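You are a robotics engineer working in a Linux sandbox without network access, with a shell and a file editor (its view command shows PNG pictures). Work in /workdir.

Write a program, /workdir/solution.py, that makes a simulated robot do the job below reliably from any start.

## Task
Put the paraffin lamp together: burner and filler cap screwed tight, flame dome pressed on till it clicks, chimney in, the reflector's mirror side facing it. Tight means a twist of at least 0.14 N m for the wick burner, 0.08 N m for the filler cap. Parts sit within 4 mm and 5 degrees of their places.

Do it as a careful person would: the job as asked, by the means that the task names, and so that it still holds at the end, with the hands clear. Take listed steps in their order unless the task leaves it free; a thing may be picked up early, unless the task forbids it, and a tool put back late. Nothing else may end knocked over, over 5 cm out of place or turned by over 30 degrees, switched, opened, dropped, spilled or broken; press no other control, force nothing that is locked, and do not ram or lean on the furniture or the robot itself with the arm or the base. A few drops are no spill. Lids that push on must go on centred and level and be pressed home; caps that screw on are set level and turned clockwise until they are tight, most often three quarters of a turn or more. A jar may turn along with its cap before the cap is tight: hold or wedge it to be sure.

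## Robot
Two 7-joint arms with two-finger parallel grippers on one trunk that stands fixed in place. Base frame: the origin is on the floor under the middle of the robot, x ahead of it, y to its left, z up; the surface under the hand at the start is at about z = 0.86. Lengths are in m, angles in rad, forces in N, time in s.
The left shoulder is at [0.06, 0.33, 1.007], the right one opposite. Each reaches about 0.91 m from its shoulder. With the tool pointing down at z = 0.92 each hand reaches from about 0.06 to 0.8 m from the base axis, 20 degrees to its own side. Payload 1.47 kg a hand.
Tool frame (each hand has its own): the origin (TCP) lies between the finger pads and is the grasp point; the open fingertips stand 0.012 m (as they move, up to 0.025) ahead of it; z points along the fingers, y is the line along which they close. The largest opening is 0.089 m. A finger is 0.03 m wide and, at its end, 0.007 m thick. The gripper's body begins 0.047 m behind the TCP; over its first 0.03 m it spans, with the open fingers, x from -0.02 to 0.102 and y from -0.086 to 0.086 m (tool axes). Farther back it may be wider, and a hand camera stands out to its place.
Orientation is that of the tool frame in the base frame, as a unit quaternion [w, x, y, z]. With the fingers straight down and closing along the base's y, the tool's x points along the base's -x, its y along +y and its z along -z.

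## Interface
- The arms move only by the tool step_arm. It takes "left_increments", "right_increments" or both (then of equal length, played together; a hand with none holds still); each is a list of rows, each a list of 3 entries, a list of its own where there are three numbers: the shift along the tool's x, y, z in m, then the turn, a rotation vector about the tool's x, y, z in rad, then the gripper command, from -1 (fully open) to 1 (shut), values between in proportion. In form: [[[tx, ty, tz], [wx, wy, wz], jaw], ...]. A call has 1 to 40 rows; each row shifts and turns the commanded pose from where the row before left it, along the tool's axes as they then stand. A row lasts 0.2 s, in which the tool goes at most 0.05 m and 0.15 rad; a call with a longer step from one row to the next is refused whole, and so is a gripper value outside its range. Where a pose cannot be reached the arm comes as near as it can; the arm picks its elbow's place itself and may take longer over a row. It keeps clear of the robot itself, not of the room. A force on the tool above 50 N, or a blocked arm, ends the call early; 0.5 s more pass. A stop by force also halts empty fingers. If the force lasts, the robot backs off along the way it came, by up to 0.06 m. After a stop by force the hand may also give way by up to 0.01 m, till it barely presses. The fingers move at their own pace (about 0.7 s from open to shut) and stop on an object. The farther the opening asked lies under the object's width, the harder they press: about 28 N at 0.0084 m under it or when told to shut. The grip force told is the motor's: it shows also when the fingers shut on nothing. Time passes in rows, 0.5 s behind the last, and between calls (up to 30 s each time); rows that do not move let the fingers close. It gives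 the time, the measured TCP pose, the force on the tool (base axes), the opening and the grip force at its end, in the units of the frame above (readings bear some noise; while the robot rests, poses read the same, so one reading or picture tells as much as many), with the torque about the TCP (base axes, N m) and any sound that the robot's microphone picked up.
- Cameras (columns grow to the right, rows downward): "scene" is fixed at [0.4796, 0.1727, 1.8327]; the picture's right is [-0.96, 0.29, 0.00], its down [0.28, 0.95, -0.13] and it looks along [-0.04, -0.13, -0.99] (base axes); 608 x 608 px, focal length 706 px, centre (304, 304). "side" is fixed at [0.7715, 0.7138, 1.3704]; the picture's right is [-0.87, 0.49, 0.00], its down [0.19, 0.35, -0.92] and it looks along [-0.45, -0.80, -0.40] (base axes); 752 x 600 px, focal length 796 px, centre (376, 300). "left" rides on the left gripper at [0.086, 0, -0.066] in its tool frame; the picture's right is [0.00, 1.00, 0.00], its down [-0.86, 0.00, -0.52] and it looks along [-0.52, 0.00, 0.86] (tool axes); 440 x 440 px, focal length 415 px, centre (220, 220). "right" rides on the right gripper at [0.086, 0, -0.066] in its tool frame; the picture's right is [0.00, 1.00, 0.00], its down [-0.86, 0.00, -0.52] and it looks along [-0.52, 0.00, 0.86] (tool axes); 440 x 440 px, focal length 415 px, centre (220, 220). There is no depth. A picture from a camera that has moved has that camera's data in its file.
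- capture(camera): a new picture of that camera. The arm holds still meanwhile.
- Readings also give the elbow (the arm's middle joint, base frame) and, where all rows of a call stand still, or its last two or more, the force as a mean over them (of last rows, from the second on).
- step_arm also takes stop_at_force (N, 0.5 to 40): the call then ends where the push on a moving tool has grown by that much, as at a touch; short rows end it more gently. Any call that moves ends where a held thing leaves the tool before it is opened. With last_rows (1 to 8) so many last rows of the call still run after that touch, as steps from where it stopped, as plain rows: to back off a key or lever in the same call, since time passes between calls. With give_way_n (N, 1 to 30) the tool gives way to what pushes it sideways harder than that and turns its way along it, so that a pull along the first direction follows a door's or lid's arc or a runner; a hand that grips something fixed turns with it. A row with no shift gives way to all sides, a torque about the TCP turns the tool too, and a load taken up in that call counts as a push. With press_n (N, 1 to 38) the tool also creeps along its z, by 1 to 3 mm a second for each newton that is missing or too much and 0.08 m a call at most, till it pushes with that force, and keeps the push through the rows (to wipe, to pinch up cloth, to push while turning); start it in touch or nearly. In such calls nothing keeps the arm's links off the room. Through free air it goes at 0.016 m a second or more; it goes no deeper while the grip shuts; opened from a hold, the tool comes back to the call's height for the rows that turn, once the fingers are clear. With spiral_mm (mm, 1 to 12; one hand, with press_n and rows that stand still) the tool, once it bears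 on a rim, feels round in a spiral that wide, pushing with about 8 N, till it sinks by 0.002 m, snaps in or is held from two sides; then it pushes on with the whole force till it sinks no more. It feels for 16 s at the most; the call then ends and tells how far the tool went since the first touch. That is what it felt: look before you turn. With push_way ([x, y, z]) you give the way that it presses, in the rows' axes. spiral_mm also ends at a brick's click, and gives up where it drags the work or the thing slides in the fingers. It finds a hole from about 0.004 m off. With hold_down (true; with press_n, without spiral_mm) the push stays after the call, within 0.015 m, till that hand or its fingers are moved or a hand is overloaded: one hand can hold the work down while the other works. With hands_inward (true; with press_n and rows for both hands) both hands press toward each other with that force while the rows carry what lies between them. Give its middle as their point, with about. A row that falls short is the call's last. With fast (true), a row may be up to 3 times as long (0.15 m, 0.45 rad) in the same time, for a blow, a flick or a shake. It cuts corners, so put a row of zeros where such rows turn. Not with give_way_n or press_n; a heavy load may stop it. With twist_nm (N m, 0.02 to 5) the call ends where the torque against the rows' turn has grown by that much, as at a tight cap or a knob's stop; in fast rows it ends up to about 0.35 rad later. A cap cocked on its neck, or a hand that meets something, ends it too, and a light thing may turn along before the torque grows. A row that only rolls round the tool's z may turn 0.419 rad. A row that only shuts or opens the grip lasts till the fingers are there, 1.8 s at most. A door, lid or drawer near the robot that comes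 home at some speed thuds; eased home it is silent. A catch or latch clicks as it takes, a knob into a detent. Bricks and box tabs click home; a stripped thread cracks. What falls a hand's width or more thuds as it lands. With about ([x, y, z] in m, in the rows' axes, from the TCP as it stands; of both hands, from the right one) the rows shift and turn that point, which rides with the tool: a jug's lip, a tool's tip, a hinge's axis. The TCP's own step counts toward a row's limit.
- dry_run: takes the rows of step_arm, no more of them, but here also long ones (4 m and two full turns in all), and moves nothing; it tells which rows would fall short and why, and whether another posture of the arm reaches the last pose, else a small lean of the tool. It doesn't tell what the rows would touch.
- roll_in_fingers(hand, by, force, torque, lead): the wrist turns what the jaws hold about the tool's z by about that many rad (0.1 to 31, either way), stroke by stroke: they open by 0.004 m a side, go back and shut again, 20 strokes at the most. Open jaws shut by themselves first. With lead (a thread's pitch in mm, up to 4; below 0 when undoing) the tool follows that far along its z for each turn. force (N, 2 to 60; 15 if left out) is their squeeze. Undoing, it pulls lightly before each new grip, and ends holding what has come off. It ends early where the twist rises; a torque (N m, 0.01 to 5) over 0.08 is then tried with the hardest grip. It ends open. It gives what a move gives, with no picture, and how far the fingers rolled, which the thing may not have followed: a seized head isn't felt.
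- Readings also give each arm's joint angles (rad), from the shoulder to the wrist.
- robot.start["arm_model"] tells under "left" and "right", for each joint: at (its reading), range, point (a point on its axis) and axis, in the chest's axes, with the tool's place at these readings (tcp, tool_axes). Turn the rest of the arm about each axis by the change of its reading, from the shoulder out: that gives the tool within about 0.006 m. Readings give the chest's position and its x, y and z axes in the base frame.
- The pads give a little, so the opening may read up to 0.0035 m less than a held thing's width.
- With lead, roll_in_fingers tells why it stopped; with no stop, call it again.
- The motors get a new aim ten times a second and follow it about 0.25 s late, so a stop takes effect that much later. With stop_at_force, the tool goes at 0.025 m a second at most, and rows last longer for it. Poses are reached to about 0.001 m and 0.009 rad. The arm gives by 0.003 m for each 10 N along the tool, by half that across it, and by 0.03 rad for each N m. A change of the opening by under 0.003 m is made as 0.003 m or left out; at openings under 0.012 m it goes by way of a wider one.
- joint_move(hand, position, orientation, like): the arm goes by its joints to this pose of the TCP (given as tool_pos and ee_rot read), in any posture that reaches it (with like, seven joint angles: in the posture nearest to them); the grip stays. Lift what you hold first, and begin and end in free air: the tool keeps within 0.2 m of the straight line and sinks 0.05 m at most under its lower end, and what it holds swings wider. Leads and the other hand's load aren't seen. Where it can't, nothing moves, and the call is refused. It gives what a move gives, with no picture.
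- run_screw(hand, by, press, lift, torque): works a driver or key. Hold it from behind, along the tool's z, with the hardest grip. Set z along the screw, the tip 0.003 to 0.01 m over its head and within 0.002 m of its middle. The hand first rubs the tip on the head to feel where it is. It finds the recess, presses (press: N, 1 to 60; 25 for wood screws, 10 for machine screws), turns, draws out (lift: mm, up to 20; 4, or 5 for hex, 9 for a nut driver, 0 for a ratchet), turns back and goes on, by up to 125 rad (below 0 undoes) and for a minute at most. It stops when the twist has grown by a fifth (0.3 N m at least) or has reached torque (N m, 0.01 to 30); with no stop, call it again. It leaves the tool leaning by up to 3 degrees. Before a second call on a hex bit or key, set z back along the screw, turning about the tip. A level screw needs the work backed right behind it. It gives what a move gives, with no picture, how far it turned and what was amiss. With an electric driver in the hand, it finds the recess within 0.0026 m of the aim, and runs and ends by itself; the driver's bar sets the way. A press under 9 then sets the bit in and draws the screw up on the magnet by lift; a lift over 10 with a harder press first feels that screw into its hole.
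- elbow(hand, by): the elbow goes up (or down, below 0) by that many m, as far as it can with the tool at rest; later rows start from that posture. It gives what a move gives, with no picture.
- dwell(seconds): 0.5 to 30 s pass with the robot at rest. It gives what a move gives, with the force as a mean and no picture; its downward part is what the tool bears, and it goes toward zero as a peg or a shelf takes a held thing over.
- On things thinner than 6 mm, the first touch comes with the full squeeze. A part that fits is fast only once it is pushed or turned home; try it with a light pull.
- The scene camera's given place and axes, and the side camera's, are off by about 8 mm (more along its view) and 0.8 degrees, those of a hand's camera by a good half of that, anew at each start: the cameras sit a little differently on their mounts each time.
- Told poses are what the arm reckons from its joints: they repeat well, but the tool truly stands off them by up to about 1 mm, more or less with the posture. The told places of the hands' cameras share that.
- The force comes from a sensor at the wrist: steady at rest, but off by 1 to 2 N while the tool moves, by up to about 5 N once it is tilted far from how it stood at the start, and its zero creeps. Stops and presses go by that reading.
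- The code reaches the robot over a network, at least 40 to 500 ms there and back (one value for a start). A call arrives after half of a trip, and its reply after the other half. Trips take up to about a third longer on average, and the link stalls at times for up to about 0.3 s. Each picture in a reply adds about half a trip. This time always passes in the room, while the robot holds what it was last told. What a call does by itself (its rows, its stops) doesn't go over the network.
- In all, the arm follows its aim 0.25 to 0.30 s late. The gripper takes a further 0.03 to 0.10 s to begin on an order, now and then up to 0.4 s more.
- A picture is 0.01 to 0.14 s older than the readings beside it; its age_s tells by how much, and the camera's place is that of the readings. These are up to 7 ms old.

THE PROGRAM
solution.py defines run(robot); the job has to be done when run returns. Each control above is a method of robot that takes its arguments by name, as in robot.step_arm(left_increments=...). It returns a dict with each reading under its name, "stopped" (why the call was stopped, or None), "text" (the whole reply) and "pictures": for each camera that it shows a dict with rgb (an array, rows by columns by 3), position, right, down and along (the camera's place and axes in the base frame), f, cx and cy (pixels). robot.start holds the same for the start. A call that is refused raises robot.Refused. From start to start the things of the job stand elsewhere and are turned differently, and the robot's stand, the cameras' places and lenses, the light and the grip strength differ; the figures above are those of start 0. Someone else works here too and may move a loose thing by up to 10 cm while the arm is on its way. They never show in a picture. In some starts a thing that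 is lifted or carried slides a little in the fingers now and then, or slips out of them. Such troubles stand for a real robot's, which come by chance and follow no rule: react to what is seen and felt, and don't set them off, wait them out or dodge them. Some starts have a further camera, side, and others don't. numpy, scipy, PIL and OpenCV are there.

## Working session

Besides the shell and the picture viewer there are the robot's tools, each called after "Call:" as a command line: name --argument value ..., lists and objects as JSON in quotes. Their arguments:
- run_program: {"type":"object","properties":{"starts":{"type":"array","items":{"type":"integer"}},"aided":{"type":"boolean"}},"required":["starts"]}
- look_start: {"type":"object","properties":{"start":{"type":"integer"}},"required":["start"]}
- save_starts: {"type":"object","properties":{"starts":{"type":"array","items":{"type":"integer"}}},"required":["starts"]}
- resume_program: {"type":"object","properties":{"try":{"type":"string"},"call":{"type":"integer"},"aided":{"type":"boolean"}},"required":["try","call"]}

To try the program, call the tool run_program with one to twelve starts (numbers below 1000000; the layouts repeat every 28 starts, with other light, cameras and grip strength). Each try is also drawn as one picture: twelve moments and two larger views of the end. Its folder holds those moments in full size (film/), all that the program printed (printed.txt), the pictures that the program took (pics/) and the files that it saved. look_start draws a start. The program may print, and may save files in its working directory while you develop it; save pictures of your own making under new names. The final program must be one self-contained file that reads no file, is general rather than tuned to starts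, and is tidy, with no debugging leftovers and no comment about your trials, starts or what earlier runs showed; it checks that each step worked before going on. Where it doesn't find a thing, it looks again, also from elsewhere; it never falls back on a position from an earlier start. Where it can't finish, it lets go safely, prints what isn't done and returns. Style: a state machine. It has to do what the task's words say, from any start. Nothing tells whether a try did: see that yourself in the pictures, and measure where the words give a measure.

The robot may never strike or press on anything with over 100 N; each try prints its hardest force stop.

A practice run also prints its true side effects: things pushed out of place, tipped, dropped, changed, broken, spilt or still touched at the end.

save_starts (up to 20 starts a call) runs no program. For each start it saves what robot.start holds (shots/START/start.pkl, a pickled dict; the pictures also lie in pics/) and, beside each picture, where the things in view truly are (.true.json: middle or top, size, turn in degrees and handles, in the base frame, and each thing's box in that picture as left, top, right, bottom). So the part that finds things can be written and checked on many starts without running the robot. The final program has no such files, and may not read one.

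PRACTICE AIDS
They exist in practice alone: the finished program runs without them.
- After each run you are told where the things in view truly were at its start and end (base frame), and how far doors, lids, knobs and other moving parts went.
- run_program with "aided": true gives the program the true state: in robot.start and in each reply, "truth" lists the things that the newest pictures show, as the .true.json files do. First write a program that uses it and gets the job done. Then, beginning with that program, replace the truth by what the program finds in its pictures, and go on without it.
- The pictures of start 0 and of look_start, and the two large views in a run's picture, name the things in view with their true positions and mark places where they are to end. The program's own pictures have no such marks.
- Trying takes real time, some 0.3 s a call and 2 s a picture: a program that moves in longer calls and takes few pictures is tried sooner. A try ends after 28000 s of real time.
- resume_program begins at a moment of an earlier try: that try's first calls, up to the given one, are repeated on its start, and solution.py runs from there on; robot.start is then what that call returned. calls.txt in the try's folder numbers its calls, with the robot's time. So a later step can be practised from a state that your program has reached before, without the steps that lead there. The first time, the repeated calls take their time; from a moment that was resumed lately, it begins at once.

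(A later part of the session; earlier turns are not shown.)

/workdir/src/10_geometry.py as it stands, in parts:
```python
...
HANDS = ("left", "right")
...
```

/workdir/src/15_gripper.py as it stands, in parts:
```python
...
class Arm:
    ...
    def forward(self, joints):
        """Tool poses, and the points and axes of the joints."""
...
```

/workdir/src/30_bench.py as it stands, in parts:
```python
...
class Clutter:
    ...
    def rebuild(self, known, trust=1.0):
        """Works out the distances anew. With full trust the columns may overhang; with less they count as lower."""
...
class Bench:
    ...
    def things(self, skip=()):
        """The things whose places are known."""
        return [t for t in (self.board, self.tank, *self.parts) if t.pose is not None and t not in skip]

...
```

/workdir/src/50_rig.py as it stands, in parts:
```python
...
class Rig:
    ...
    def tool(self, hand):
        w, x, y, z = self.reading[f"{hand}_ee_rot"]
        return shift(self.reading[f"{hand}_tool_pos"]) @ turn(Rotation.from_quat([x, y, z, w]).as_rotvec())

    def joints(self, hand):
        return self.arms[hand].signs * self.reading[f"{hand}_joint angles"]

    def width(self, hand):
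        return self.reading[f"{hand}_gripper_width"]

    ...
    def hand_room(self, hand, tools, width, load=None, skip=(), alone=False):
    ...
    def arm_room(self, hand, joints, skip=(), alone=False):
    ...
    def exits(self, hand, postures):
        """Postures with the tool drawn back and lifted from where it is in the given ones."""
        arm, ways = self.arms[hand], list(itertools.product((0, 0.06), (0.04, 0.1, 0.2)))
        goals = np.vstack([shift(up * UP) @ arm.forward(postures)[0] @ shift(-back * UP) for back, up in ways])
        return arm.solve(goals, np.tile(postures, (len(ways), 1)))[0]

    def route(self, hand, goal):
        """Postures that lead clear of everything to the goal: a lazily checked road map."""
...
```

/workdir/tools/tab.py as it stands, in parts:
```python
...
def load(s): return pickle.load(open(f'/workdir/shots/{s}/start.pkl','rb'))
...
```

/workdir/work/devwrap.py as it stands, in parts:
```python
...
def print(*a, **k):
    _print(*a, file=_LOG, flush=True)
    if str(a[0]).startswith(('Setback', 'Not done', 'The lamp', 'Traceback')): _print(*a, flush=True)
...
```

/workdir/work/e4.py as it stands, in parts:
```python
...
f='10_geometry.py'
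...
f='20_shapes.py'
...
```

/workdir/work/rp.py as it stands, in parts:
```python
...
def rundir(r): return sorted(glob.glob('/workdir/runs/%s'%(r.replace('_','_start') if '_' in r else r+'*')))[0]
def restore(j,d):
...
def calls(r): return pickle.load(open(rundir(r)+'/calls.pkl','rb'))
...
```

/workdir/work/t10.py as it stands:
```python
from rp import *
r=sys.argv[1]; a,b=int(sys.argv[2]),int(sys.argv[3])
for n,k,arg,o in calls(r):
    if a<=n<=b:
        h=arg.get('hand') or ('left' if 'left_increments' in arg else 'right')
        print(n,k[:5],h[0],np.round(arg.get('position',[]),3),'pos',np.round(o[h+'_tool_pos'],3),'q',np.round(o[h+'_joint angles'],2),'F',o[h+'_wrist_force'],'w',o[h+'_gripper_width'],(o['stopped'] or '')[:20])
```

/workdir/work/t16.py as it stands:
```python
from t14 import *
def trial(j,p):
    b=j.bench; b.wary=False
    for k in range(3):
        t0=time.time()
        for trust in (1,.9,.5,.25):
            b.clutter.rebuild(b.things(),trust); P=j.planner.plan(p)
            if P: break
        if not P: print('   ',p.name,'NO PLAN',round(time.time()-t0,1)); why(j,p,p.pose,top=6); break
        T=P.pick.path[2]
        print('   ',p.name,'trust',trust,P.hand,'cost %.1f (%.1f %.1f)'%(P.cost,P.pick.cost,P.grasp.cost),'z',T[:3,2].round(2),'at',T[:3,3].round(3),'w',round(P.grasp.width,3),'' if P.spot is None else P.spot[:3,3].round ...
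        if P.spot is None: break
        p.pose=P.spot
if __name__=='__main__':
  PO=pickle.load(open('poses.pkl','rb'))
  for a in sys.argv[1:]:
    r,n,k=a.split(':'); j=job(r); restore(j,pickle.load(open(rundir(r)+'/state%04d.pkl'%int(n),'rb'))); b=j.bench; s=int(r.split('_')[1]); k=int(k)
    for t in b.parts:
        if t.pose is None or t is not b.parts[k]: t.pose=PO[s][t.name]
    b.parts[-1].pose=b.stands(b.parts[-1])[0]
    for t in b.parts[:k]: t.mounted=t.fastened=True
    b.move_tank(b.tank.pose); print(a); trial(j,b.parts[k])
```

```bash
cd /workdir; grep -h "  shows" runs/01[5-7]*/log.txt | sed -e 's/ at .*err/ err/' | awk '{$1="";print}' | cut -c1-150 | sort | awk 'NR%1==0' | head -150
```

```text
 shows chimney False [(350, 0.25), (353, 0.14)] err [ 72.5 -328.9 63.5] tt 96
 shows chimney False [(358, 0.37), (362, 0.31)] err [-3.9 1.2 -0. ] tt 96
 shows chimney False [(46, 0.22), (50, 0.34), (53, 0.28), (56, 0.21)] err [ 5.2 5. -1.7] tt 96
 shows chimney False [(46, 0.23), (50, 0.34), (53, 0.29)] err [ 4.8 5.1 -2.2] tt 96
 shows chimney False [(46, 0.24), (50, 0.34)] err [ 5.5 5.6 -2.3] tt 96
 shows chimney True [(350, 0.35), (353, 0.06), (358, 0.32)] err [ 69.3 -331.5 7.6] tt 96
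 shows chimney True [(358, 0.43), (362, 0.47), (365, 0.43)] err [-1.8 0.9 0.2] tt 96
 shows chimney True [(376, 0.49), (380, 0.53)] err [1.8 0.2 1.1] tt 96
 shows chimney True [(382, 0.49), (386, 0.56)] err [0.4 0.7 0.4] tt 96
 shows chimney True [(45, 0.43), (48, 0.5)] err [-1.2 -0. 0.8] tt 96
 shows chimney True [(45, 0.57), (49, 0.65)] err [ 0.1 -0.3 1.1] tt 0
 shows chimney True [(46, 0.61), (50, 0.59)] err [-0.7 -0.7 0.3] tt 96
 shows chimney True [(48, 0.48), (52, 0.7)] err [-0.1 0.2 0.8] tt 96
 shows chimney True [(52, 0.56), (56, 0.62)] err [ 0.6 -0.8 0.7] tt 0
 shows chimney True [(52, 0.59), (56, 0.6)] err [-0.7 0.3 1.3] tt 89
 shows chimney True [(52, 0.62), (55, 0.66)] err [-0.2 -1.6 0.2] tt 0
 shows chimney True [(54, 0.34), (57, 0.31)] err [ 5.3 1. -1.4] tt 96
 shows chimney True [(54, 0.49), (58, 0.32)] err [-0.7 -0.5 0.6] tt 96
 shows chimney True [(54, 0.52), (58, 0.6)] err [ 0.7 -0.7 1.5] tt 0
 shows chimney True [(54, 0.55), (58, 0.52)] err [1.4 0.2 0.3] tt 0
 shows chimney True [(54, 0.62), (57, 0.52)] err [ 0.8 -0.4 1.3] tt 0
 shows chimney True [(55, 0.53), (59, 0.69)] err [0. 0.5 2.4] tt 96
 shows chimney True [(61, 0.56), (65, 0.58)] err [0.1 0.6 0.5] tt 96
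 shows filler cap False [(101, 0.58), (105, 0.2), (109, 0.12), (113, 0.16)] err [-228.9 -211.8 -7.1] tt 0
 shows filler cap False [(101, 0.58), (105, 0.2), (109, 0.12)] err [-228.2 -211.6 -5.7] tt 0
 shows filler cap False [(101, 0.58), (105, 0.2)] err [-228.5 -211.2 -4.9] tt 0
 shows filler cap False [(117, 0.58), (120, 0.06)] err [ -75.7 -238.1 -9.7] tt 0
 shows filler cap False [(117, 0.58), (120, 0.18), (123, 0.16)] err [ -94.8 -222.3 -9.5] tt 0
 shows filler cap False [(117, 0.58), (120, 0.18), (123, 0.17), (130, 0.07)] err [ -94.6 -222.4 -9.5] tt 0
 shows filler cap False [(134, 0.14), (138, 0.06), (142, 0.43), (147, 0.09)] err [185.6 -87.1 -2. ] tt 30
 shows filler cap False [(134, 0.17), (138, 0.13), (142, 0.58)] err [185.7 -86.7 -2.3] tt 30
 shows filler cap False [(134, 0.22), (138, 0.42)] err [188.6 -82.4 -0.1] tt 30
 shows filler cap False [(175, 0.58), (178, 0.38)] err [ 0.1 -0.2 -0.8] tt 90
 shows filler cap False [(182, 0.55), (186, 0.35)] err [ 0.5 0.5 -1.3] tt 90
 shows filler cap False [(194, 0.56), (198, 0.14)] err [ 175.2 -228. -4.3] tt 30
 shows filler cap False [(197, 0.33), (200, 0.31)] err [-1.3 -0.1 -1.4] tt 90
 shows filler cap True [(103, 0.64), (107, 0.59)] err [ 1.1 0.2 -1.3] tt 180
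 shows filler cap True [(113, 0.34), (117, 0.35)] err [178.4 -80. -0.9] tt 30
 shows filler cap True [(128, 0.64), (132, 0.64)] err [ 1.1 -0.5 -1.1] tt 30
 shows filler cap True [(150, 0.71), (154, 0.58)] err [ 1.2 -0.7 -0.7] tt 30
 shows filler cap True [(174, 0.46), (178, 0.69)] err [ 0.3 -1.1 -0.4] tt 0
 shows filler cap True [(175, 0.58), (178, 0.38), (181, 0.51)] err [ 0.6 -0.2 -0.6] tt 90
 shows filler cap True [(182, 0.55), (186, 0.35), (189, 0.43)] err [ 0. 0.9 -1.3] tt 90
 shows filler cap True [(186, 0.57), (189, 0.58)] err [ 1.3 -0.3 -0.1] tt 90
 shows filler cap True [(194, 0.53), (198, -0.04), (205, 0.44)] err [ 175.4 -233.1 -3.3] tt 30
 shows filler cap True [(197, 0.49), (200, 0.38), (203, 0.57)] err [ 0.1 0.2 -1.1] tt 90
 shows filler cap True [(208, 0.65), (212, 0.64)] err [ 0.3 0.6 -0.7] tt 0
 shows filler cap True [(243, 0.62), (247, 0.71)] err [ 0.1 -0.4 -0.5] tt 0
 shows filler cap True [(245, 0.5), (249, 0.49)] err [-0.7 -0.1 -0.5] tt 0
 shows filler cap True [(453, 0.59), (456, 0.44)] err [-0.3 0.5 -2.3] tt 90
 shows filler cap True [(71, 0.59), (74, 0.62)] err [0.2 1.3 0.4] tt 0
 shows filler cap True [(72, 0.65), (76, 0.6)] err [-0.6 -2.7 -0.4] tt 0
 shows filler cap True [(73, 0.64), (76, 0.69)] err [-0.1 -1.7 -0.8] tt 180
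 shows filler cap True [(73, 0.66), (77, 0.54)] err [-0.4 -0.3 -0. ] tt 0
 shows filler cap True [(74, 0.61), (77, 0.75)] err [ 0. -0.2 -0.8] tt 180
 shows filler cap True [(75, 0.7), (79, 0.46)] err [ 0.3 -0.9 -1. ] tt 33
 shows filler cap True [(76, 0.62), (80, 0.57)] err [ 0.1 -0.1 -0.4] tt 0
 shows filler cap True [(77, 0.58), (81, 0.42)] err [-0.1 -0.5 -0.4] tt 0
 shows filler cap True [(78, 0.69), (82, 0.57)] err [-0.1 -1. 0. ] tt 0
 shows filler cap True [(79, 0.59), (83, 0.67)] err [ 0.5 -0. -0.7] tt 30
 shows filler cap True [(79, 0.63), (83, 0.64)] err [-0.6 -0.1 -1.9] tt 31
 shows filler cap True [(87, 0.65), (90, 0.6)] err [ 1.1 -0.6 -0.2] tt 0
 shows filler cap True [(89, 0.55), (93, 0.67)] err [ 0.5 -0.4 -1. ] tt 0
 shows flame dome False [(72, 0.31), (75, 0.36)] err [ 2. -6.2 -7.1] tt 90
 shows flame dome False [(72, 0.34), (75, 0.37), (80, 0.36)] err [-0.6 -4.8 -0.5] tt 90
 shows flame dome False [(89, 0.46), (92, 0.31)] err [ 3.9 -7.8 -8.8] tt 0
 shows flame dome True [(287, 0.68), (290, 0.66)] err [-0. 0.6 -0.9] tt 90
 shows flame dome True [(308, 0.66), (311, 0.58)] err [-0.1 0.1 -0.8] tt 90
 shows flame dome True [(392, 0.62), (396, 0.66)] err [-0. -0.4 -1.1] tt 90
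 shows flame dome True [(473, 0.78), (476, 0.66)] err [ 0. -0.9 0.2] tt 0
 shows flame dome True [(64, 0.54), (68, 0.59)] err [-1.2 -1.8 -0.6] tt 0
 shows flame dome True [(65, 0.8), (68, 0.67)] err [1.1 1.6 0.6] tt 180
 shows flame dome True [(66, 0.71), (70, 0.64)] err [ 0.3 -0.6 -0.6] tt 0
 shows flame dome True [(67, 0.6), (70, 0.51)] err [-0.3 -0. -0.3] tt 0
 shows flame dome True [(67, 0.63), (70, 0.6)] err [-0.4 -0.1 0.3] tt 0
 shows flame dome True [(68, 0.6), (72, 0.57)] err [ 0.7 -0.4 -2.3] tt 25
 shows flame dome True [(69, 0.51), (72, 0.46)] err [ 0.2 -0.7 0.2] tt 0
 shows flame dome True [(69, 0.53), (73, 0.54)] err [-0.5 -0. 0.6] tt 0
 shows flame dome True [(71, 0.54), (75, 0.59)] err [ 0. 0.2 -0.2] tt 26
 shows flame dome True [(71, 0.81), (74, 0.75)] err [-0.4 0.3 0.6] tt 180
 shows flame dome True [(72, 0.46), (75, 0.49), (80, 0.52), (85, 0.45)] err [ 0.7 -0.8 -1.8] tt 90
 shows flame dome True [(72, 0.6), (76, 0.62)] err [-0.3 0.7 -0.4] tt 0
 shows flame dome True [(80, 0.5), (84, 0.56)] err [ 0.3 -0. 0.3] tt 0
 shows flame dome True [(89, 0.39), (92, 0.29), (100, 0.38)] err [ 3.2 -2.5 -10.4] tt 0
 shows flame dome True [(91, 0.46), (94, 0.48)] err [ 0.2 -0.7 -1.9] tt 90
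 shows reflector False [(217, 0.15), (223, 0.21), (226, 0.44), (230, 0.4)] err [-212.7 -136.5 -70.7] tt 2
 shows reflector False [(217, 0.33), (223, 0.18), (226, 0.23)] err [-213. -134.9 -70.1] tt 2
 shows reflector False [(217, 0.5), (223, 0.07)] err [-209.5 -134.4 -73.7] tt 2
 shows reflector False [(404, 0.11), (408, 0.44)] err [-202.4 -154.9 -74.5] tt 3
 shows reflector False [(404, 0.13), (408, 0.41), (412, 0.49), (417, 0.17)] err [-203.1 -153. -75.2] tt 3
 shows reflector False [(404, 0.25), (408, 0.38), (412, 0.49)] err [-203.3 -151.3 -74.3] tt 3
 shows reflector False [(427, 0.34), (431, 0.13)] err [ 50.1 17.5 -81.8] tt 2
 shows reflector False [(54, 0.59), (57, 0.41)] err [ 0.4 -1.2 0.8] tt 2
 shows reflector False [(70, 0.24), (74, 0.22)] err [-190.5 -38. -81.8] tt 2
 shows reflector True [(105, 0.66), (109, 0.59)] err [ 0.8 -0.8 0.6] tt 2
 shows reflector True [(188, 0.57), (191, 0.44)] err [0.5 0.2 1. ] tt 2
 shows reflector True [(237, 0.54), (241, 0.4)] err [0.1 0.2 0.7] tt 2
 shows reflector True [(258, 0.57), (261, 0.44)] err [ 0.4 -0.5 0.9] tt 2
 shows reflector True [(320, 0.59), (323, 0.45)] err [0.5 0.3 1. ] tt 2
 shows reflector True [(382, 0.59), (385, 0.41)] err [-0.3 0.3 1. ] tt 1
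 shows reflector True [(444, 0.57), (447, 0.41)] err [ 0.3 -0.3 1. ] tt 2
 shows reflector True [(46, 0.55), (49, 0.54)] err [-0.8 -1.7 0.5] tt 2
 shows reflector True [(46, 0.57), (49, 0.44)] err [ 0.3 -0.3 1. ] tt 2
 shows reflector True [(46, 0.6), (50, 0.58)] err [-0.6 -1.3 0.5] tt 2
 shows reflector True [(46, 0.62), (49, 0.62)] err [ 0.2 -1.2 0.8] tt 2
 shows reflector True [(47, 0.47), (51, 0.63)] err [ 0.6 -1.4 0.7] tt 2
 shows reflector True [(47, 0.49), (51, 0.57)] err [ 0.4 -0.6 0.6] tt 2
 shows reflector True [(47, 0.57), (51, 0.42)] err [ 1.1 -0.7 1.2] tt 2
 shows reflector True [(47, 0.59), (51, 0.63)] err [-0.5 -0.5 0.6] tt 2
 shows reflector True [(47, 0.62), (51, 0.64)] err [ 0.9 -0.5 0.7] tt 2
 shows reflector True [(48, 0.61), (55, 0.5)] err [-0.2 0.2 0.5] tt 2
 shows reflector True [(509, 0.58), (512, 0.42)] err [0.2 0.2 1. ] tt 2
 shows reflector True [(52, 0.54), (55, 0.62)] err [ 1. -0.2 0.1] tt 2
 shows reflector True [(52, 0.57), (56, 0.53)] err [-0.6 -0.7 0.6] tt 2
 shows reflector True [(54, 0.6), (57, 0.41), (60, 0.67)] err [ 0.3 -1.1 0.8] tt 2
 shows reflector True [(74, 0.43), (77, 0.66)] err [0.4 1.3 0.6] tt 2
 shows wick burner False [(59, 0.3), (63, 0.29)] err [18.2 15.4 -4.2] tt 75
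 shows wick burner True [(109, 0.53), (113, 0.61)] err [ 0.7 0.6 -3.3] tt 74
 shows wick burner True [(120, 0.75), (124, 0.66)] err [ 2.2 1.4 -0.3] tt 158
 shows wick burner True [(58, 0.69), (61, 0.71)] err [0.3 1.4 0.5] tt 0
 shows wick burner True [(59, 0.57), (62, 0.48)] err [2.9 2.2 1.4] tt 74
 shows wick burner True [(59, 0.57), (63, 0.37), (68, 0.64)] err [ 0.1 -0. -2.1] tt 75
 shows wick burner True [(59, 0.74), (62, 0.62)] err [ 1.9 -3.2 0.2] tt 0
 shows wick burner True [(60, 0.67), (64, 0.71)] err [ 3.3 -0.2 0.2] tt 0
 shows wick burner True [(60, 0.7), (64, 0.73)] err [0.9 2.5 0.1] tt 0
 shows wick burner True [(60, 0.72), (64, 0.61)] err [-1.9 0.6 0.4] tt 0
 shows wick burner True [(61, 0.65), (64, 0.56)] err [-0. 1. 0.5] tt 19
 shows wick burner True [(61, 0.7), (65, 0.57)] err [ 3.8 -1.6 -0.3] tt 0
 shows wick burner True [(62, 0.64), (65, 0.62)] err [ 1.8 -1.7 -1.5] tt 22
 shows wick burner True [(64, 0.66), (68, 0.71)] err [-0.9 -3.1 -1.1] tt 18
 shows wick burner True [(64, 0.67), (68, 0.73)] err [ 1.8 -2. 0.3] tt 0
 shows wick burner True [(69, 0.76), (73, 0.72)] err [-1.8 2.2 0.6] tt 0
 shows wick burner True [(81, 0.5), (85, 0.45)] err [1.8 1.6 0.3] tt 0
 shows wick burner True [(84, 0.64), (88, 0.72)] err [-1.4 -2.7 -1.9] tt 20
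```

```bash
cd /workdir; grep -n "left the tool" runs/*/log.txt | cut -c1-120; grep -n -B4 -A8 "slipped out" runs/017_start9/log.txt | cut -c1-200; grep -h "thud\|crack" runs/*/log.txt | cut -c1-200 | head; cat work/st1.py; cd work; python st1.py | tail -70
```

```text
runs/016_start21/log.txt:95: 707.6    #365 step_arm stop: stopped in row 5 (right hand): the held thing left the tool; t
runs/016_start21/log.txt:96:Setback: the right hand did not get through: stopped in row 5 (right hand): the held thing l
runs/017_start18/log.txt:22: 209.2    #108 joint_move stop: stopped (right hand): the held thing left the tool; the comm
runs/017_start20/log.txt:72: 701.4    #306 step_arm stop: stopped in row 4 (left hand): the held thing left the tool; th
runs/017_start22/log.txt:18: 199.6    #99 joint_move stop: stopped (right hand): the held thing left the tool; the comma
runs/017_start9/log.txt:101: 819.6    #374 step_arm stop: stopped in row 4 (left hand): the held thing left the tool; th
98- 799.2 PICK chimney #365 (1306 s real)
99- 810.9   confirm #370 [ 2.1 -2.1 -0.6] at [0.4582 0.383  0.8879] tilt 96.1 | err [-1.8  1.   0.9] tt 96
100- 817.8   hold left 0.058 part in tool [-46.6   0.   21.1] [ 0.966  0.    -0.259]
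101- 819.6    #374 step_arm stop: stopped in row 4 (left hand): the held thing left the tool; the commanded pose is now the measured one heard: None
102:Setback: the chimney slipped out.
103- 819.6 RECOVER chimney #374 (1328 s real)
104- 821.0 SURVEY chimney #375 (1330 s real)
105- 843.6   shows chimney True [(382, 0.49), (386, 0.56)] at [0.4554 0.3817 0.8874] tilt 96.2 | err [0.4 0.7 0.4] tt 96
106- 843.6 CHOOSE chimney #386 (1367 s real)
107- 843.6   plan ('left', 1.0, 'tool tilt 21', 'lean 75', 0.0588, None)
108- 843.6 PICK chimney #386 (1376 s real)
109- 855.7   confirm #390 [-0.3 -1.8 -0.8] at [0.4554 0.3817 0.888 ] tilt 96.2 | err [0.4 0.7 1. ] tt 96
110- 862.6   hold left 0.0589 part in tool [-46.6  -0.   21.1] [ 0.966  0.    -0.259]
import sys,glob,re
for d in sorted(glob.glob('/workdir/runs/%s_start*'%sys.argv[1]),key=lambda s:int(s.split('start')[-1])):
    st=None; first=False
    for l in open((glob.glob(d+'/log.txt')+[d+'/printed.txt'])[0]):
        m=re.match(r'\s*[\d.]+ ([A-Z_]+) (.*) #',l)
        if m:
            st,part=m.groups()
            if st=='PICK': first=True
        if ' plan ' in l: plan=re.sub(r".*plan \(|'|tool tilt|lean|array",'',l).strip()[:34]
        if st=='ALIGN' and 'measure' in l:
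            a=re.findall(r'\(\d+, ([\d.-]+)\)',l); mis=re.search(r'misfit (\[.*?\])',l).group(1); e=re.search(r'err (\[.*?\]) tt (\S+)',l)
            print(d.split('start')[-1].rjust(2),part[-7:].ljust(7),'F' if first else ' ',' '.join(x[1:4] for x in a),'mis',re.sub(r'\s+',' ',mis).ljust(18),'err',re.sub(r'\s+',' ',e.group(1)).ljust(18),'tt',e.group(2).ljust(3),plan if first else ''); first=FalseTraceback (most recent call last):
  File "/workdir/work/st1.py", line 2, in <module>
    for d in sorted(glob.glob('/workdir/runs/%s_start*'%sys.argv[1]),key=lambda s:int(s.split('start')[-1])):
                                                        ~~~~~~~~^^^
IndexError: list index out of range
```

```bash
cd /workdir/work; python st1.py 017 | cut -c1-150; python t10.py 017_9 370 376;  python t10.py 017_22 96 101; python t10.py 017_20 302 308
```

```text
 9  burner F .62 .45 .5 mis [ 0.5 51.6 0.3]    err [ 3.1 0.3 -0.2]    tt 0   left, 0.8,  0,  0, 0.0576, None)
 9 ler cap F .48 .41 .02 mis [ 0.7 51. 0.2]     err [0.3 0.2 0.7]      tt 2   left, 3.4,  16,  75, 0.0266, None)
 9 me dome F .54 .47 .61 mis [ 2. 46.5 0.1]     err [-0.9 0. -0.8]     tt 1   right, 3.1,  45,  45, 0.033, None)
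 9 chimney F .49 .34 .51 mis [ 2.4 44.6 3. ]    err [-0.3 0.1 0.7]     tt 1   left, 1.0,  21,  75, 0.0588, None)
 9 flector F .39 .5 .53 mis [ 1.7 45.4 0.3]    err [-0.2 0.3 0.5]     tt 0   left, 1.1,  45,  45, 0.0137, None)
 9 flector   .39 .53 .49 mis [ 0.7 38.6 0.2]    err [-0.4 0.8 0.6]     tt 0   
15  burner F .49 .52 .52 mis [ 1.5 52.1 0.6]    err [ 1.7 -0.7 0.3]    tt 0   left, 1.0,  39,  60, 0.0576, None)
15 ler cap F .55 .47 .37 mis [ 0.9 51.5 0.3]    err [ 0.1 -0.7 0.2]    tt 0   right, 2.6,  30,  30, 0.0266, None
15 me dome F .59 .52 .61 mis [ 0.3 44.7 0.8]    err [-0.6 -0.8 -0.6]   tt 1   right, 2.9,  15,  15, 0.033, None)
15 chimney F .42 .24 .18 mis [ 1.2 43. 0.2]     err [-0.6 -0.2 -0.8]   tt 0   right, 0.9,  21,  75, 0.0588, None
15 chimney   .4 .29 .26 .58 mis [ 2.7 44.5 0.2]    err [-0.3 -2.6 0.7]    tt 0   
15 flector F .82 .54 .62 mis [ 1.2 46.1 0.7]    err [-1.1 -0.6 1.2]    tt 0   left, 1.1,  45,  45, 0.0137, None)
16  burner F .57 .58 .53 mis [ 1.8 51.2 0.3]    err [ 1.7 -2. 0.4]     tt 0   right, 1.0,  30,  30, 0.0576, None
16 ler cap F .49 .52 .63 mis [ 1.7 49.5 0. ]    err [0.1 0.2 0.2]      tt 0   right, 3.6,  1,  90, 0.0266, None)
16 me dome F .47 .5 .44 mis [ 0.1 45.9 0.4]    err [ 0.5 -0.7 -1.4]   tt 0   right, 3.0,  15,  15, 0.033, None)
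16 chimney F .52 .33 .38 mis [ 1.6 44.3 0.4]    err [ 0.4 -1.6 -0.5]   tt 0   right, 0.5,  30,  30, 0.0376, None
16 flector F .84 .52 .58 mis [ 1.7 45.6 0.4]    err [ 0.1 -0.7 0.8]    tt 0   left, 1.3,  45,  45, 0.0137, None)
17  burner F .56 .59 .56 mis [ 1.1 51.2 0.3]    err [ 2.4 -1.8 0.4]    tt 0   left, 0.9,  15,  15, 0.0576, None)
17 ler cap F .43 .53 .45 mis [ 0.1 51.6 0.1]    err [-0.5 0.1 0.3]     tt 1   left, 2.3,  15,  15, 0.0266, None)
17 me dome F .63 .68 .53 mis [ 0.4 48. 0.2]     err [ 0.6 -0.2 -0.3]   tt 0   right, 3.6,  35,  60, 0.033, None)
17 chimney F .77 .32 .33 mis [ 2.7 44.6 0.3]    err [-1.2 -1.9 0.8]    tt 0   right, 0.6,  45,  45, 0.0376, None
17 flector F .79 .59 .49 mis [ 2.6 44.5 1.1]    err [ 0.4 -1.4 0.5]    tt 0   left, 2.2,  45,  45, 0.0137, None)
18 flector F .56 .66 .7 mis [ 0.7 32. 0.6]     err [0.6 0. 0.5]       tt 0   296.2   plan None
18 flector F .57 .67 .68 mis [ 1.5 35.3 0.7]    err [ 0.3 -0.7 1.7]    tt 1   428.5   plan None
18 flector F .58 .65 .71 mis [ 3.3 39.9 0.5]    err [-0.1 -0.6 1.3]    tt 0   538.5   plan None
18 flector F .54 .58 .64 mis [ 0.5 37.5 0.3]    err [ 1.3 -1.1 3. ]    tt 1   654.3   plan None
18 flector F .57 .71 .7 mis [ 0.9 43.3 0.3]    err [ 0.3 -1. 0.7]     tt 0   768.4   plan None
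18 flector F .56 .68 .71 mis [ 1.1 45.4 0.7]    err [-0.6 -0.1 0.8]    tt 0   886.0   plan None
18 flector F .6 .64 .76 mis [ 0.8 44.1 0.4]    err [-0.2 -0.1 0.2]    tt 0   left, 0.4,  15,  15, 0.0137, None)
19  burner F .63 .65 .5 mis [ 0.5 51.9 0.7]    err [-1.1 1.4 1.1]     tt 0   left, 1.5,  42,  60, 0.0576, None)
19 ler cap F .46 .52 .23 mis [ 1.3 47.5 0. ]    err [-0.4 0. 0.2]      tt 3   left, 3.2,  14,  75, 0.0266, None)
19 me dome F .67 .54 .4 mis [ 0.4 46.4 0.4]    err [ 0.8 -0.2 -0.9]   tt 0   right, 3.0,  30,  30, 0.033, None)
19 chimney F .41 .29 .39 mis [ 1.4 44.2 0.5]    err [-1.1 -2.4 -0.6]   tt 1   right, 0.5,  30,  30, 0.0376, None
19 chimney   .23 .31 .36 .45 mis [ 1.6 44.2 0.5]    err [-0.5 0.4 -0.7]    tt 1   
19 chimney   .17 .32 .35 .44 .32 mis [ 2.2 44.1 0.4]    err [-0.8 2.4 -0.7]    tt 1   
19 flector F .49 .64 .65 mis [ 1.8 40.8 0.4]    err [-0.2 -0.4 0.9]    tt 0   left, 1.2,  45,  45, 0.0137, None)
20  burner F .66 .46 .42 mis [ 1.1 53.1 0.4]    err [-1.5 1.5 0.3]     tt 1   left, 1.0,  45,  45, 0.0576, None)
20 ler cap F .37 .45 .43 mis [ 1.2 51.1 0.2]    err [-0.1 -0.1 0.8]    tt 1   left, 2.1,  1,  30, 0.0266, None)
20 ler cap   .37 .45 .42 .32 mis [ 1.1 51. 0.2]     err [-0. -0.3 0.7]     tt 1   
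20 me dome F .56 .63 .46 mis [ 0.5 45.5 0.6]    err [-0.3 0.5 -0.8]    tt 0   right, 3.0,  30,  30, 0.033, None)
20 chimney F .47 .43 .33 mis [ 0.8 41.5 0.2]    err [ 0.6 -0. -1.3]    tt 0   left, 0.6,  30,  30, 0.0376, None)
20 flector F .5 .54 .55 mis [ 1.5 45.7 0.2]    err [-0.6 -0.4 0.8]    tt 0   left, 1.1,  45,  45, 0.0137, None)
22  burner F .59 .58 .58 mis [ 0.4 52.5 0.8]    err [1.9 2. 0.7]       tt 0   left, 1.5,  31,  60, 0.0576, None)
22 ler cap F .59 .32 .48 mis [ 0.8 51.7 0.1]    err [ 0.2 -0.3 0.4]    tt 2   left, 2.4,  30,  30, 0.0266, None)
22 me dome F .56 .67 .47 mis [ 0.8 45.4 0.5]    err [ 1.4 -0.2 -0.9]   tt 1   right, 2.9,  15,  15, 0.033, None)
22 chimney F .41 .39 .46 mis [ 3.9 41.6 0.3]    err [-0.6 0.5 -2.2]    tt 1   left, 0.9,  22,  75, 0.0588, None)
22 flector F .83 .55 .6 mis [ 2.2 40.4 0.7]    err [0.2 0.1 0.5]      tt 1   left, 1.1,  45,  45, 0.0137, None)
27  burner F .68 .61 .52 mis [ 5.1 51.8 0.4]    err [ 2.1 0.4 -0. ]    tt 0   right, 0.7,  0,  0, 0.0576, None)
27 flector F .57 .71 .66 mis [ 2.3 45.5 0.7]    err [ 0. -0.5 1. ]     tt 0   right, 7.0,  29,  30, 0.0266, ([0.
27 ler cap F .56 .39 .45 mis [ 0.4 50.6 0.1]    err [-0.3 -1.4 -0.7]   tt 1   right, 2.2,  1,  0, 0.0266, None)
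27 me dome F .55 .52 .39 mis [ 1.2 46.6 0.4]    err [-0.4 0. -0.7]     tt 2   right, 3.1,  31,  30, 0.033, None)
27 chimney F .54 .35 .38 mis [ 0.6 45.1 0.6]    err [-0.9 -1.2 0.3]    tt 0   right, 0.5,  30,  30, 0.0376, None
27 flector F .79 .39 .62 mis [ 0.5 41. 0.3]     err [-1.2 -1.1 0.1]    tt 0   left, 1.0,  45,  45, 0.0137, None)
31  burner F .53 .51 .5 mis [ 0.7 52.4 1.9]    err [ 2.8 -0.7 0.6]    tt 0   left, 1.0,  27,  45, 0.0576, None)
31 ler cap F .48 .27 .61 mis [ 0.3 52. 0.1]     err [-0.3 -0.7 0.7]    tt 1   left, 2.5,  30,  30, 0.0266, None)
31 ler cap   .48 .26 .62 .39 mis [ 0.5 51.9 0. ]    err [-0. -0.7 0.6]     tt 1   
31 me dome F .56 .7 .53 mis [ 1.2 47.4 0.7]    err [ 0.9 0.5 -0.9]    tt 2   right, 4.1,  15,  75, 0.033, None)
31 chimney F .38 .43 .6 mis [ 1.5 42.1 0.7]    err [-0.2 -0.7 0.3]    tt 1   left, 0.9,  22,  75, 0.0588, None)
31 flector F .5 .59 .85 mis [ 0.8 45.4 0.6]    err [-0.3 -1.8 1.5]    tt 0   left, 1.1,  45,  45, 0.0137, None)
371 step_ l [] pos [0.46  0.373 0.955] q [-0.28 -0.11 -0.01  2.21  0.36  1.22  1.03] F [-0.2, -0.1, 0.3] w 0.0725 
372 step_ l [] pos [0.457 0.352 0.9  ] q [-0.25 -0.06  0.02  2.32  0.41  1.04  1.  ] F [-0.1, 0.1, 0.3] w 0.0725 
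373 step_ l [] pos [0.457 0.352 0.9  ] q [-0.25 -0.06  0.02  2.33  0.41  1.04  1.  ] F [-0.2, 0.1, 0.4] w 0.058 
374 step_ l [] pos [0.457 0.353 0.945] q [-0.26 -0.13  0.02  2.26  0.38  1.17  1.05] F [0.0, 0.2, 1.8] w 0.0 stopped in row 4 (le
375 step_ l [] pos [0.457 0.353 0.946] q [-0.26 -0.13  0.02  2.26  0.38  1.17  1.05] F [-0.4, 0.7, 2.6] w 0.0148 
376 joint l [0.171 0.524 1.258] pos [0.171 0.524 1.258] q [-1.01 -0.55 -0.02  1.65 -0.01  2.1   0.02] F [0.1, 0.0, 0.0] w 0.0148 
96 step_ r [] pos [ 0.514 -0.211  0.919] q [ 0.3   0.05 -0.04  2.13 -0.    0.96 -0.56] F [-0.3, 0.0, 0.4] w 0.0721 
97 step_ r [] pos [ 0.514 -0.211  0.919] q [ 0.3   0.05 -0.04  2.13 -0.    0.96 -0.56] F [-0.3, 0.0, 0.6] w 0.0571 
98 step_ r [] pos [ 0.513 -0.212  0.964] q [ 0.29  0.   -0.03  2.05 -0.    1.09 -0.55] F [-0.4, -0.1, -1.3] w 0.0571 
99 joint r [ 0.545 -0.179  1.01 ] pos [ 0.543 -0.181  1.008] q [ 0.32  0.08 -0.01  1.83 -0.03  1.21 -0.18] F [-0.1, 0.5, -0.1] w 0.0 stopped (right hand)
100 step_ r [] pos [ 0.543 -0.182  1.007] q [ 0.32  0.08 -0.01  1.83 -0.03  1.21 -0.18] F [-0.6, 0.4, 0.1] w 0.0148 
101 joint r [ 0.417 -0.169  1.194] pos [ 0.418 -0.168  1.194] q [-0.04 -0.26  0.3   1.65  0.2   1.71 -0.32] F [-0.2, 0.1, -0.5] w 0.0148 
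302 step_ l [] pos [0.599 0.072 1.014] q [ 0.45  0.43 -0.01  1.34  0.    1.36  2.3 ] F [-1.4, 0.9, 7.8] w 0.0088 
303 step_ l [] pos [0.599 0.072 1.014] q [ 0.45  0.43 -0.01  1.35  0.    1.36  2.3 ] F [-2.3, 1.5, 11.7] w 0.0088 
304 step_ l [] pos [0.599 0.072 1.014] q [ 0.45  0.42 -0.01  1.35  0.01  1.36  2.3 ] F [-2.6, 1.4, 15.2] w 0.0088 
305 step_ l [] pos [0.6   0.072 1.012] q [ 0.45  0.42 -0.01  1.36  0.    1.35  2.3 ] F [-3.4, 0.9, 16.9] w 0.0092 
306 step_ l [] pos [0.599 0.073 1.037] q [ 0.45  0.44 -0.01  1.26  0.01  1.44  2.29] F [0.2, 0.3, 0.2] w 0.008 stopped in row 4 (le
307 step_ l [] pos [0.598 0.073 1.078] q [ 0.45  0.47 -0.01  1.09  0.01  1.58  2.29] F [0.4, 0.2, -0.5] w 0.008 
308 step_ l [] pos [0.598 0.072 1.078] q [ 0.46  0.46 -0.01  1.1   0.    1.57  2.3 ] F [0.4, 0.1, -0.1] w 0.0888 
```

```bash
cd /workdir/work; export OMP_NUM_THREADS=1; ls ../runs/017_start19/state*; grep -n -B6 -A14 "no clear way" ../runs/017_start19/log.txt | head -40 | cut -c1-160; cat > t20.py <<'E'
from t17 import *
def at(r,state,n):
    j=job(r); restore(j,pickle.load(open(rundir(r)+'/state%04d.pkl'%state,'rb')))
    N=sorted(int(f[-8:-4]) for f in glob.glob(rundir(r)+'/views/*.pkl')); restore(j,rec(r,min(x for x in N if x>n)))
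    j.rig.reading=[c for c in calls(r) if c[0]<=n][-1][3]; j.bench.wary=False; j.bench.clutter.rebuild(j.bench.things()); return j
if __name__=='__main__':
    j=at('017_19',int(sys.argv[1]),216); rig=j.rig; h='left'; arm=rig.arms[h]; q=rig.joints(h); print(q,rig.tool(h),rig.joints('right'),rig.tool('right'))
    E=np.vstack([q,rig.exits(h,q[None])]); print(rig.hand_room(h,arm.forward(E)[0],rig.width(h)),rig.arm_room(h,E),rig.hand_room(h,arm.forward(E)[0],rig.width(h),alone=True),rig.arm_room(h,E,alone=True))
    for h in HANDS:
      for k in range(3):
        t0=time.time(); R=rig.route(h,rig.PARKED[h]); print(h,R is not None and len(R),time.time()-t0)
E
python t20.py $(ls ../runs/017_start19/state* | sed -n 2p | sed 's/.*state0*//;s/.pkl//')
```

```text
../runs/017_start19/state0083.pkl
../runs/017_start19/state0160.pkl
../runs/017_start19/state0189.pkl
../runs/017_start19/state0306.pkl
../runs/017_start19/state0363.pkl
../runs/017_start19/state0412.pkl
../runs/017_start19/state0448.pkl
55- 441.8    #214 step_arm stop: TOUCH heard: None
56- 441.8 RELEASE filler cap #214 (716 s real)
57- 441.8   height 0.1 [-0.5 -0.1 -0.7]
58- 444.8 FASTEN filler cap #216 (720 s real)
59- 444.8 SCREW filler cap #216 (720 s real)
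60- 444.8   stroke ('right', 0.9)
61:Setback: no clear way for the left arm.
62- 444.8 RECOVER filler cap #216 (724 s real)
63- 444.8 SURVEY filler cap #216 (724 s real)
64:Setback: no clear way for the left arm.
65- 444.8 RECOVER filler cap #216 (728 s real)
66- 444.8 SURVEY filler cap #216 (728 s real)
67:Setback: no clear way for the left arm.
68- 444.8 RECOVER filler cap #216 (731 s real)
69- 444.8 SURVEY filler cap #216 (731 s real)
70:Setback: no clear way for the left arm.
71- 444.8 RECOVER filler cap #216 (734 s real)
72- 444.8 SURVEY filler cap #216 (734 s real)
73- 467.5 FASTEN filler cap #223 (756 s real)
74- 467.5 SCREW filler cap #223 (756 s real)
75- 467.5   stroke ('right', 0.9)
76- 576.4    #273 step_arm stop: TWIST heard: None
77- 595.7   twists [0.1, 0.15, 0.16, 0.15, 0.16, 0.16, 0.01, 0.01, 0.12, 0.13, 0.05, 0.11, 0.16, 0.11, 0.2, 0.01]
78- 597.6 CHECK filler cap #294 (1031 s real)
79- 608.7   measure 0.63 [(298, 0.55), (302, 0.65)] misfit [0.2 0.7 0. ] at [ 0.547  -0.0823  0.9364] tilt 0.0 | err [0.  0.7 0.4] tt 0 | tank  err [ 0.2  0.6 -
80- 608.7 SURVEY filler cap #302 (1047 s real)
81- 616.4 CHOOSE flame dome #306 (1055 s real)
82- 616.4   plan ('right', 3.0, 'tool tilt 30', 'lean 30', 0.033, None)
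83- 616.4 PICK flame dome #306 (1058 s real)
84- 627.7   confirm #312 [0.5 0.3 0.1] at [ 0.6837 -0.2043  0.8866] tilt 0.3 | err [-1.3  0.7 -0.4] tt 0
[-1.363  1.014  0.342  0.962  0.918  1.728 -1.993] [[ 0.1821  0.7049  0.6855  0.4933]
 [ 0.1798 -0.7093  0.6816 -0.1366]
 [ 0.9667 -0.0009 -0.2559  0.9752]
 [ 0.      0.      0.      1.    ]] [0.031 0.41  0.059 1.093 0.375 1.765 1.311] [[ 0.3528 -0.9216 -0.1616  0.595 ]
 [-0.8449 -0.388   0.3684 -0.1921]
 [-0.4022  0.0066 -0.9155  1.1213]
 [ 0.      0.      0.      1.    ]]
[0.0377 0.0419 0.0144 0.0028 0.0458 0.0454 0.0422] [ 0.0208 -0.0033 -0.046  -0.0709 -0.0146 -0.0637  0.0124] [0.0377 0.0453 0.0456 0.047  0.0458 0.0454 0.0422] [ 0.0208  0.0221  0.0244  0.0275  0.0102 -0.0002  0.042 ]
left False 2.9642765522003174
left False 3.0041279792785645
left 3 2.320246458053589
right 2 0.05610299110412598
right 2 0.049829721450805664
right 2 0.046085357666015625
```

```bash
cd /workdir/work; export OMP_NUM_THREADS=1; grep -n -B4 -A8 "REFUSED" ../runs/017_start27/log.txt | head -40 | cut -c1-300; python t10.py 017_27 380 388; grep -c REFUSED ../runs/01[5-7]*/log.txt | grep -v ":0"
```

```text
99- 782.0   height -1.4 [-0.5  0.8  1.1]
100- 785.1 FASTEN flame dome #382 (1321 s real)
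101- 785.1 PRESS flame dome #382 (1321 s real)
102- 785.1   stroke ('right', 4.6)
103: 785.1    REFUSED joint_move it found no way there; nothing moved
104: 788.1    REFUSED joint_move it found no way there; nothing moved
105: 790.1    REFUSED joint_move it found no way there; nothing moved
106: 791.3    REFUSED joint_move it found no way there; nothing moved
107-Setback: the left arm refused a move.
108- 791.3 RECOVER flame dome #385 (1329 s real)
109- 791.3 SURVEY flame dome #385 (1329 s real)
110- 803.8 FASTEN flame dome #393 (1343 s real)
111- 803.8 PRESS flame dome #393 (1343 s real)
112- 803.8   stroke ('right', 4.6)
113- 824.2    #406 step_arm stop: None heard: snap
114- 826.3 CHECK flame dome #407 (1372 s real)
380 step_ r [] pos [ 0.548 -0.029  1.   ] q [0.28 0.27 0.09 1.68 0.54 1.18 1.48] F [-0.5, 0.8, 1.1] w 0.0325 stopped in row 16 (r
381 step_ r [] pos [ 0.548 -0.029  1.   ] q [0.28 0.27 0.09 1.68 0.54 1.18 1.48] F [-0.7, 0.8, 0.4] w 0.0397 
382 step_ r [] pos [ 0.555 -0.058  1.052] q [0.24 0.25 0.07 1.58 0.53 1.33 1.5 ] F [-0.6, 0.8, -0.3] w 0.0397 
383 joint l [ 0.405 -0.089  1.019] pos [ 0.405 -0.088  1.019] q [ 0.88  0.61  0.6   1.9  -1.76  2.1   2.39] F [0.8, -0.3, 1.3] w 0.0887 
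384 joint l [ 0.391 -0.094  1.026] pos [ 0.392 -0.094  1.026] q [ 0.91  0.61  0.61  1.89 -1.75  2.12  2.37] F [0.6, -0.3, 1.1] w 0.0887 
385 joint l [ 0.384 -0.096  1.029] pos [ 0.385 -0.096  1.029] q [ 0.92  0.6   0.61  1.88 -1.74  2.13  2.37] F [0.8, -0.2, 1.5] w 0.0887 
386 joint l [0.38  0.106 1.051] pos [0.379 0.106 1.051] q [ 0.87  0.34  0.39  1.98 -1.14  2.21  2.06] F [0.2, -0.9, 0.9] w 0.0887 
387 joint l [0.342 0.433 1.138] pos [0.342 0.433 1.138] q [-0.06 -0.1   0.17  1.82 -0.57  2.16  1.03] F [-0.3, -0.8, -0.5] w 0.0887 
388 joint l [0.171 0.524 1.258] pos [0.171 0.524 1.258] q [-1.01 -0.55 -0.02  1.65 -0.01  2.1   0.02] F [0.1, 0.5, 0.8] w 0.0887 
../runs/016_start13/log.txt:4
../runs/016_start21/log.txt:2
../runs/016_start31/log.txt:1
../runs/017_start27/log.txt:4
../runs/017_start31/log.txt:1
```

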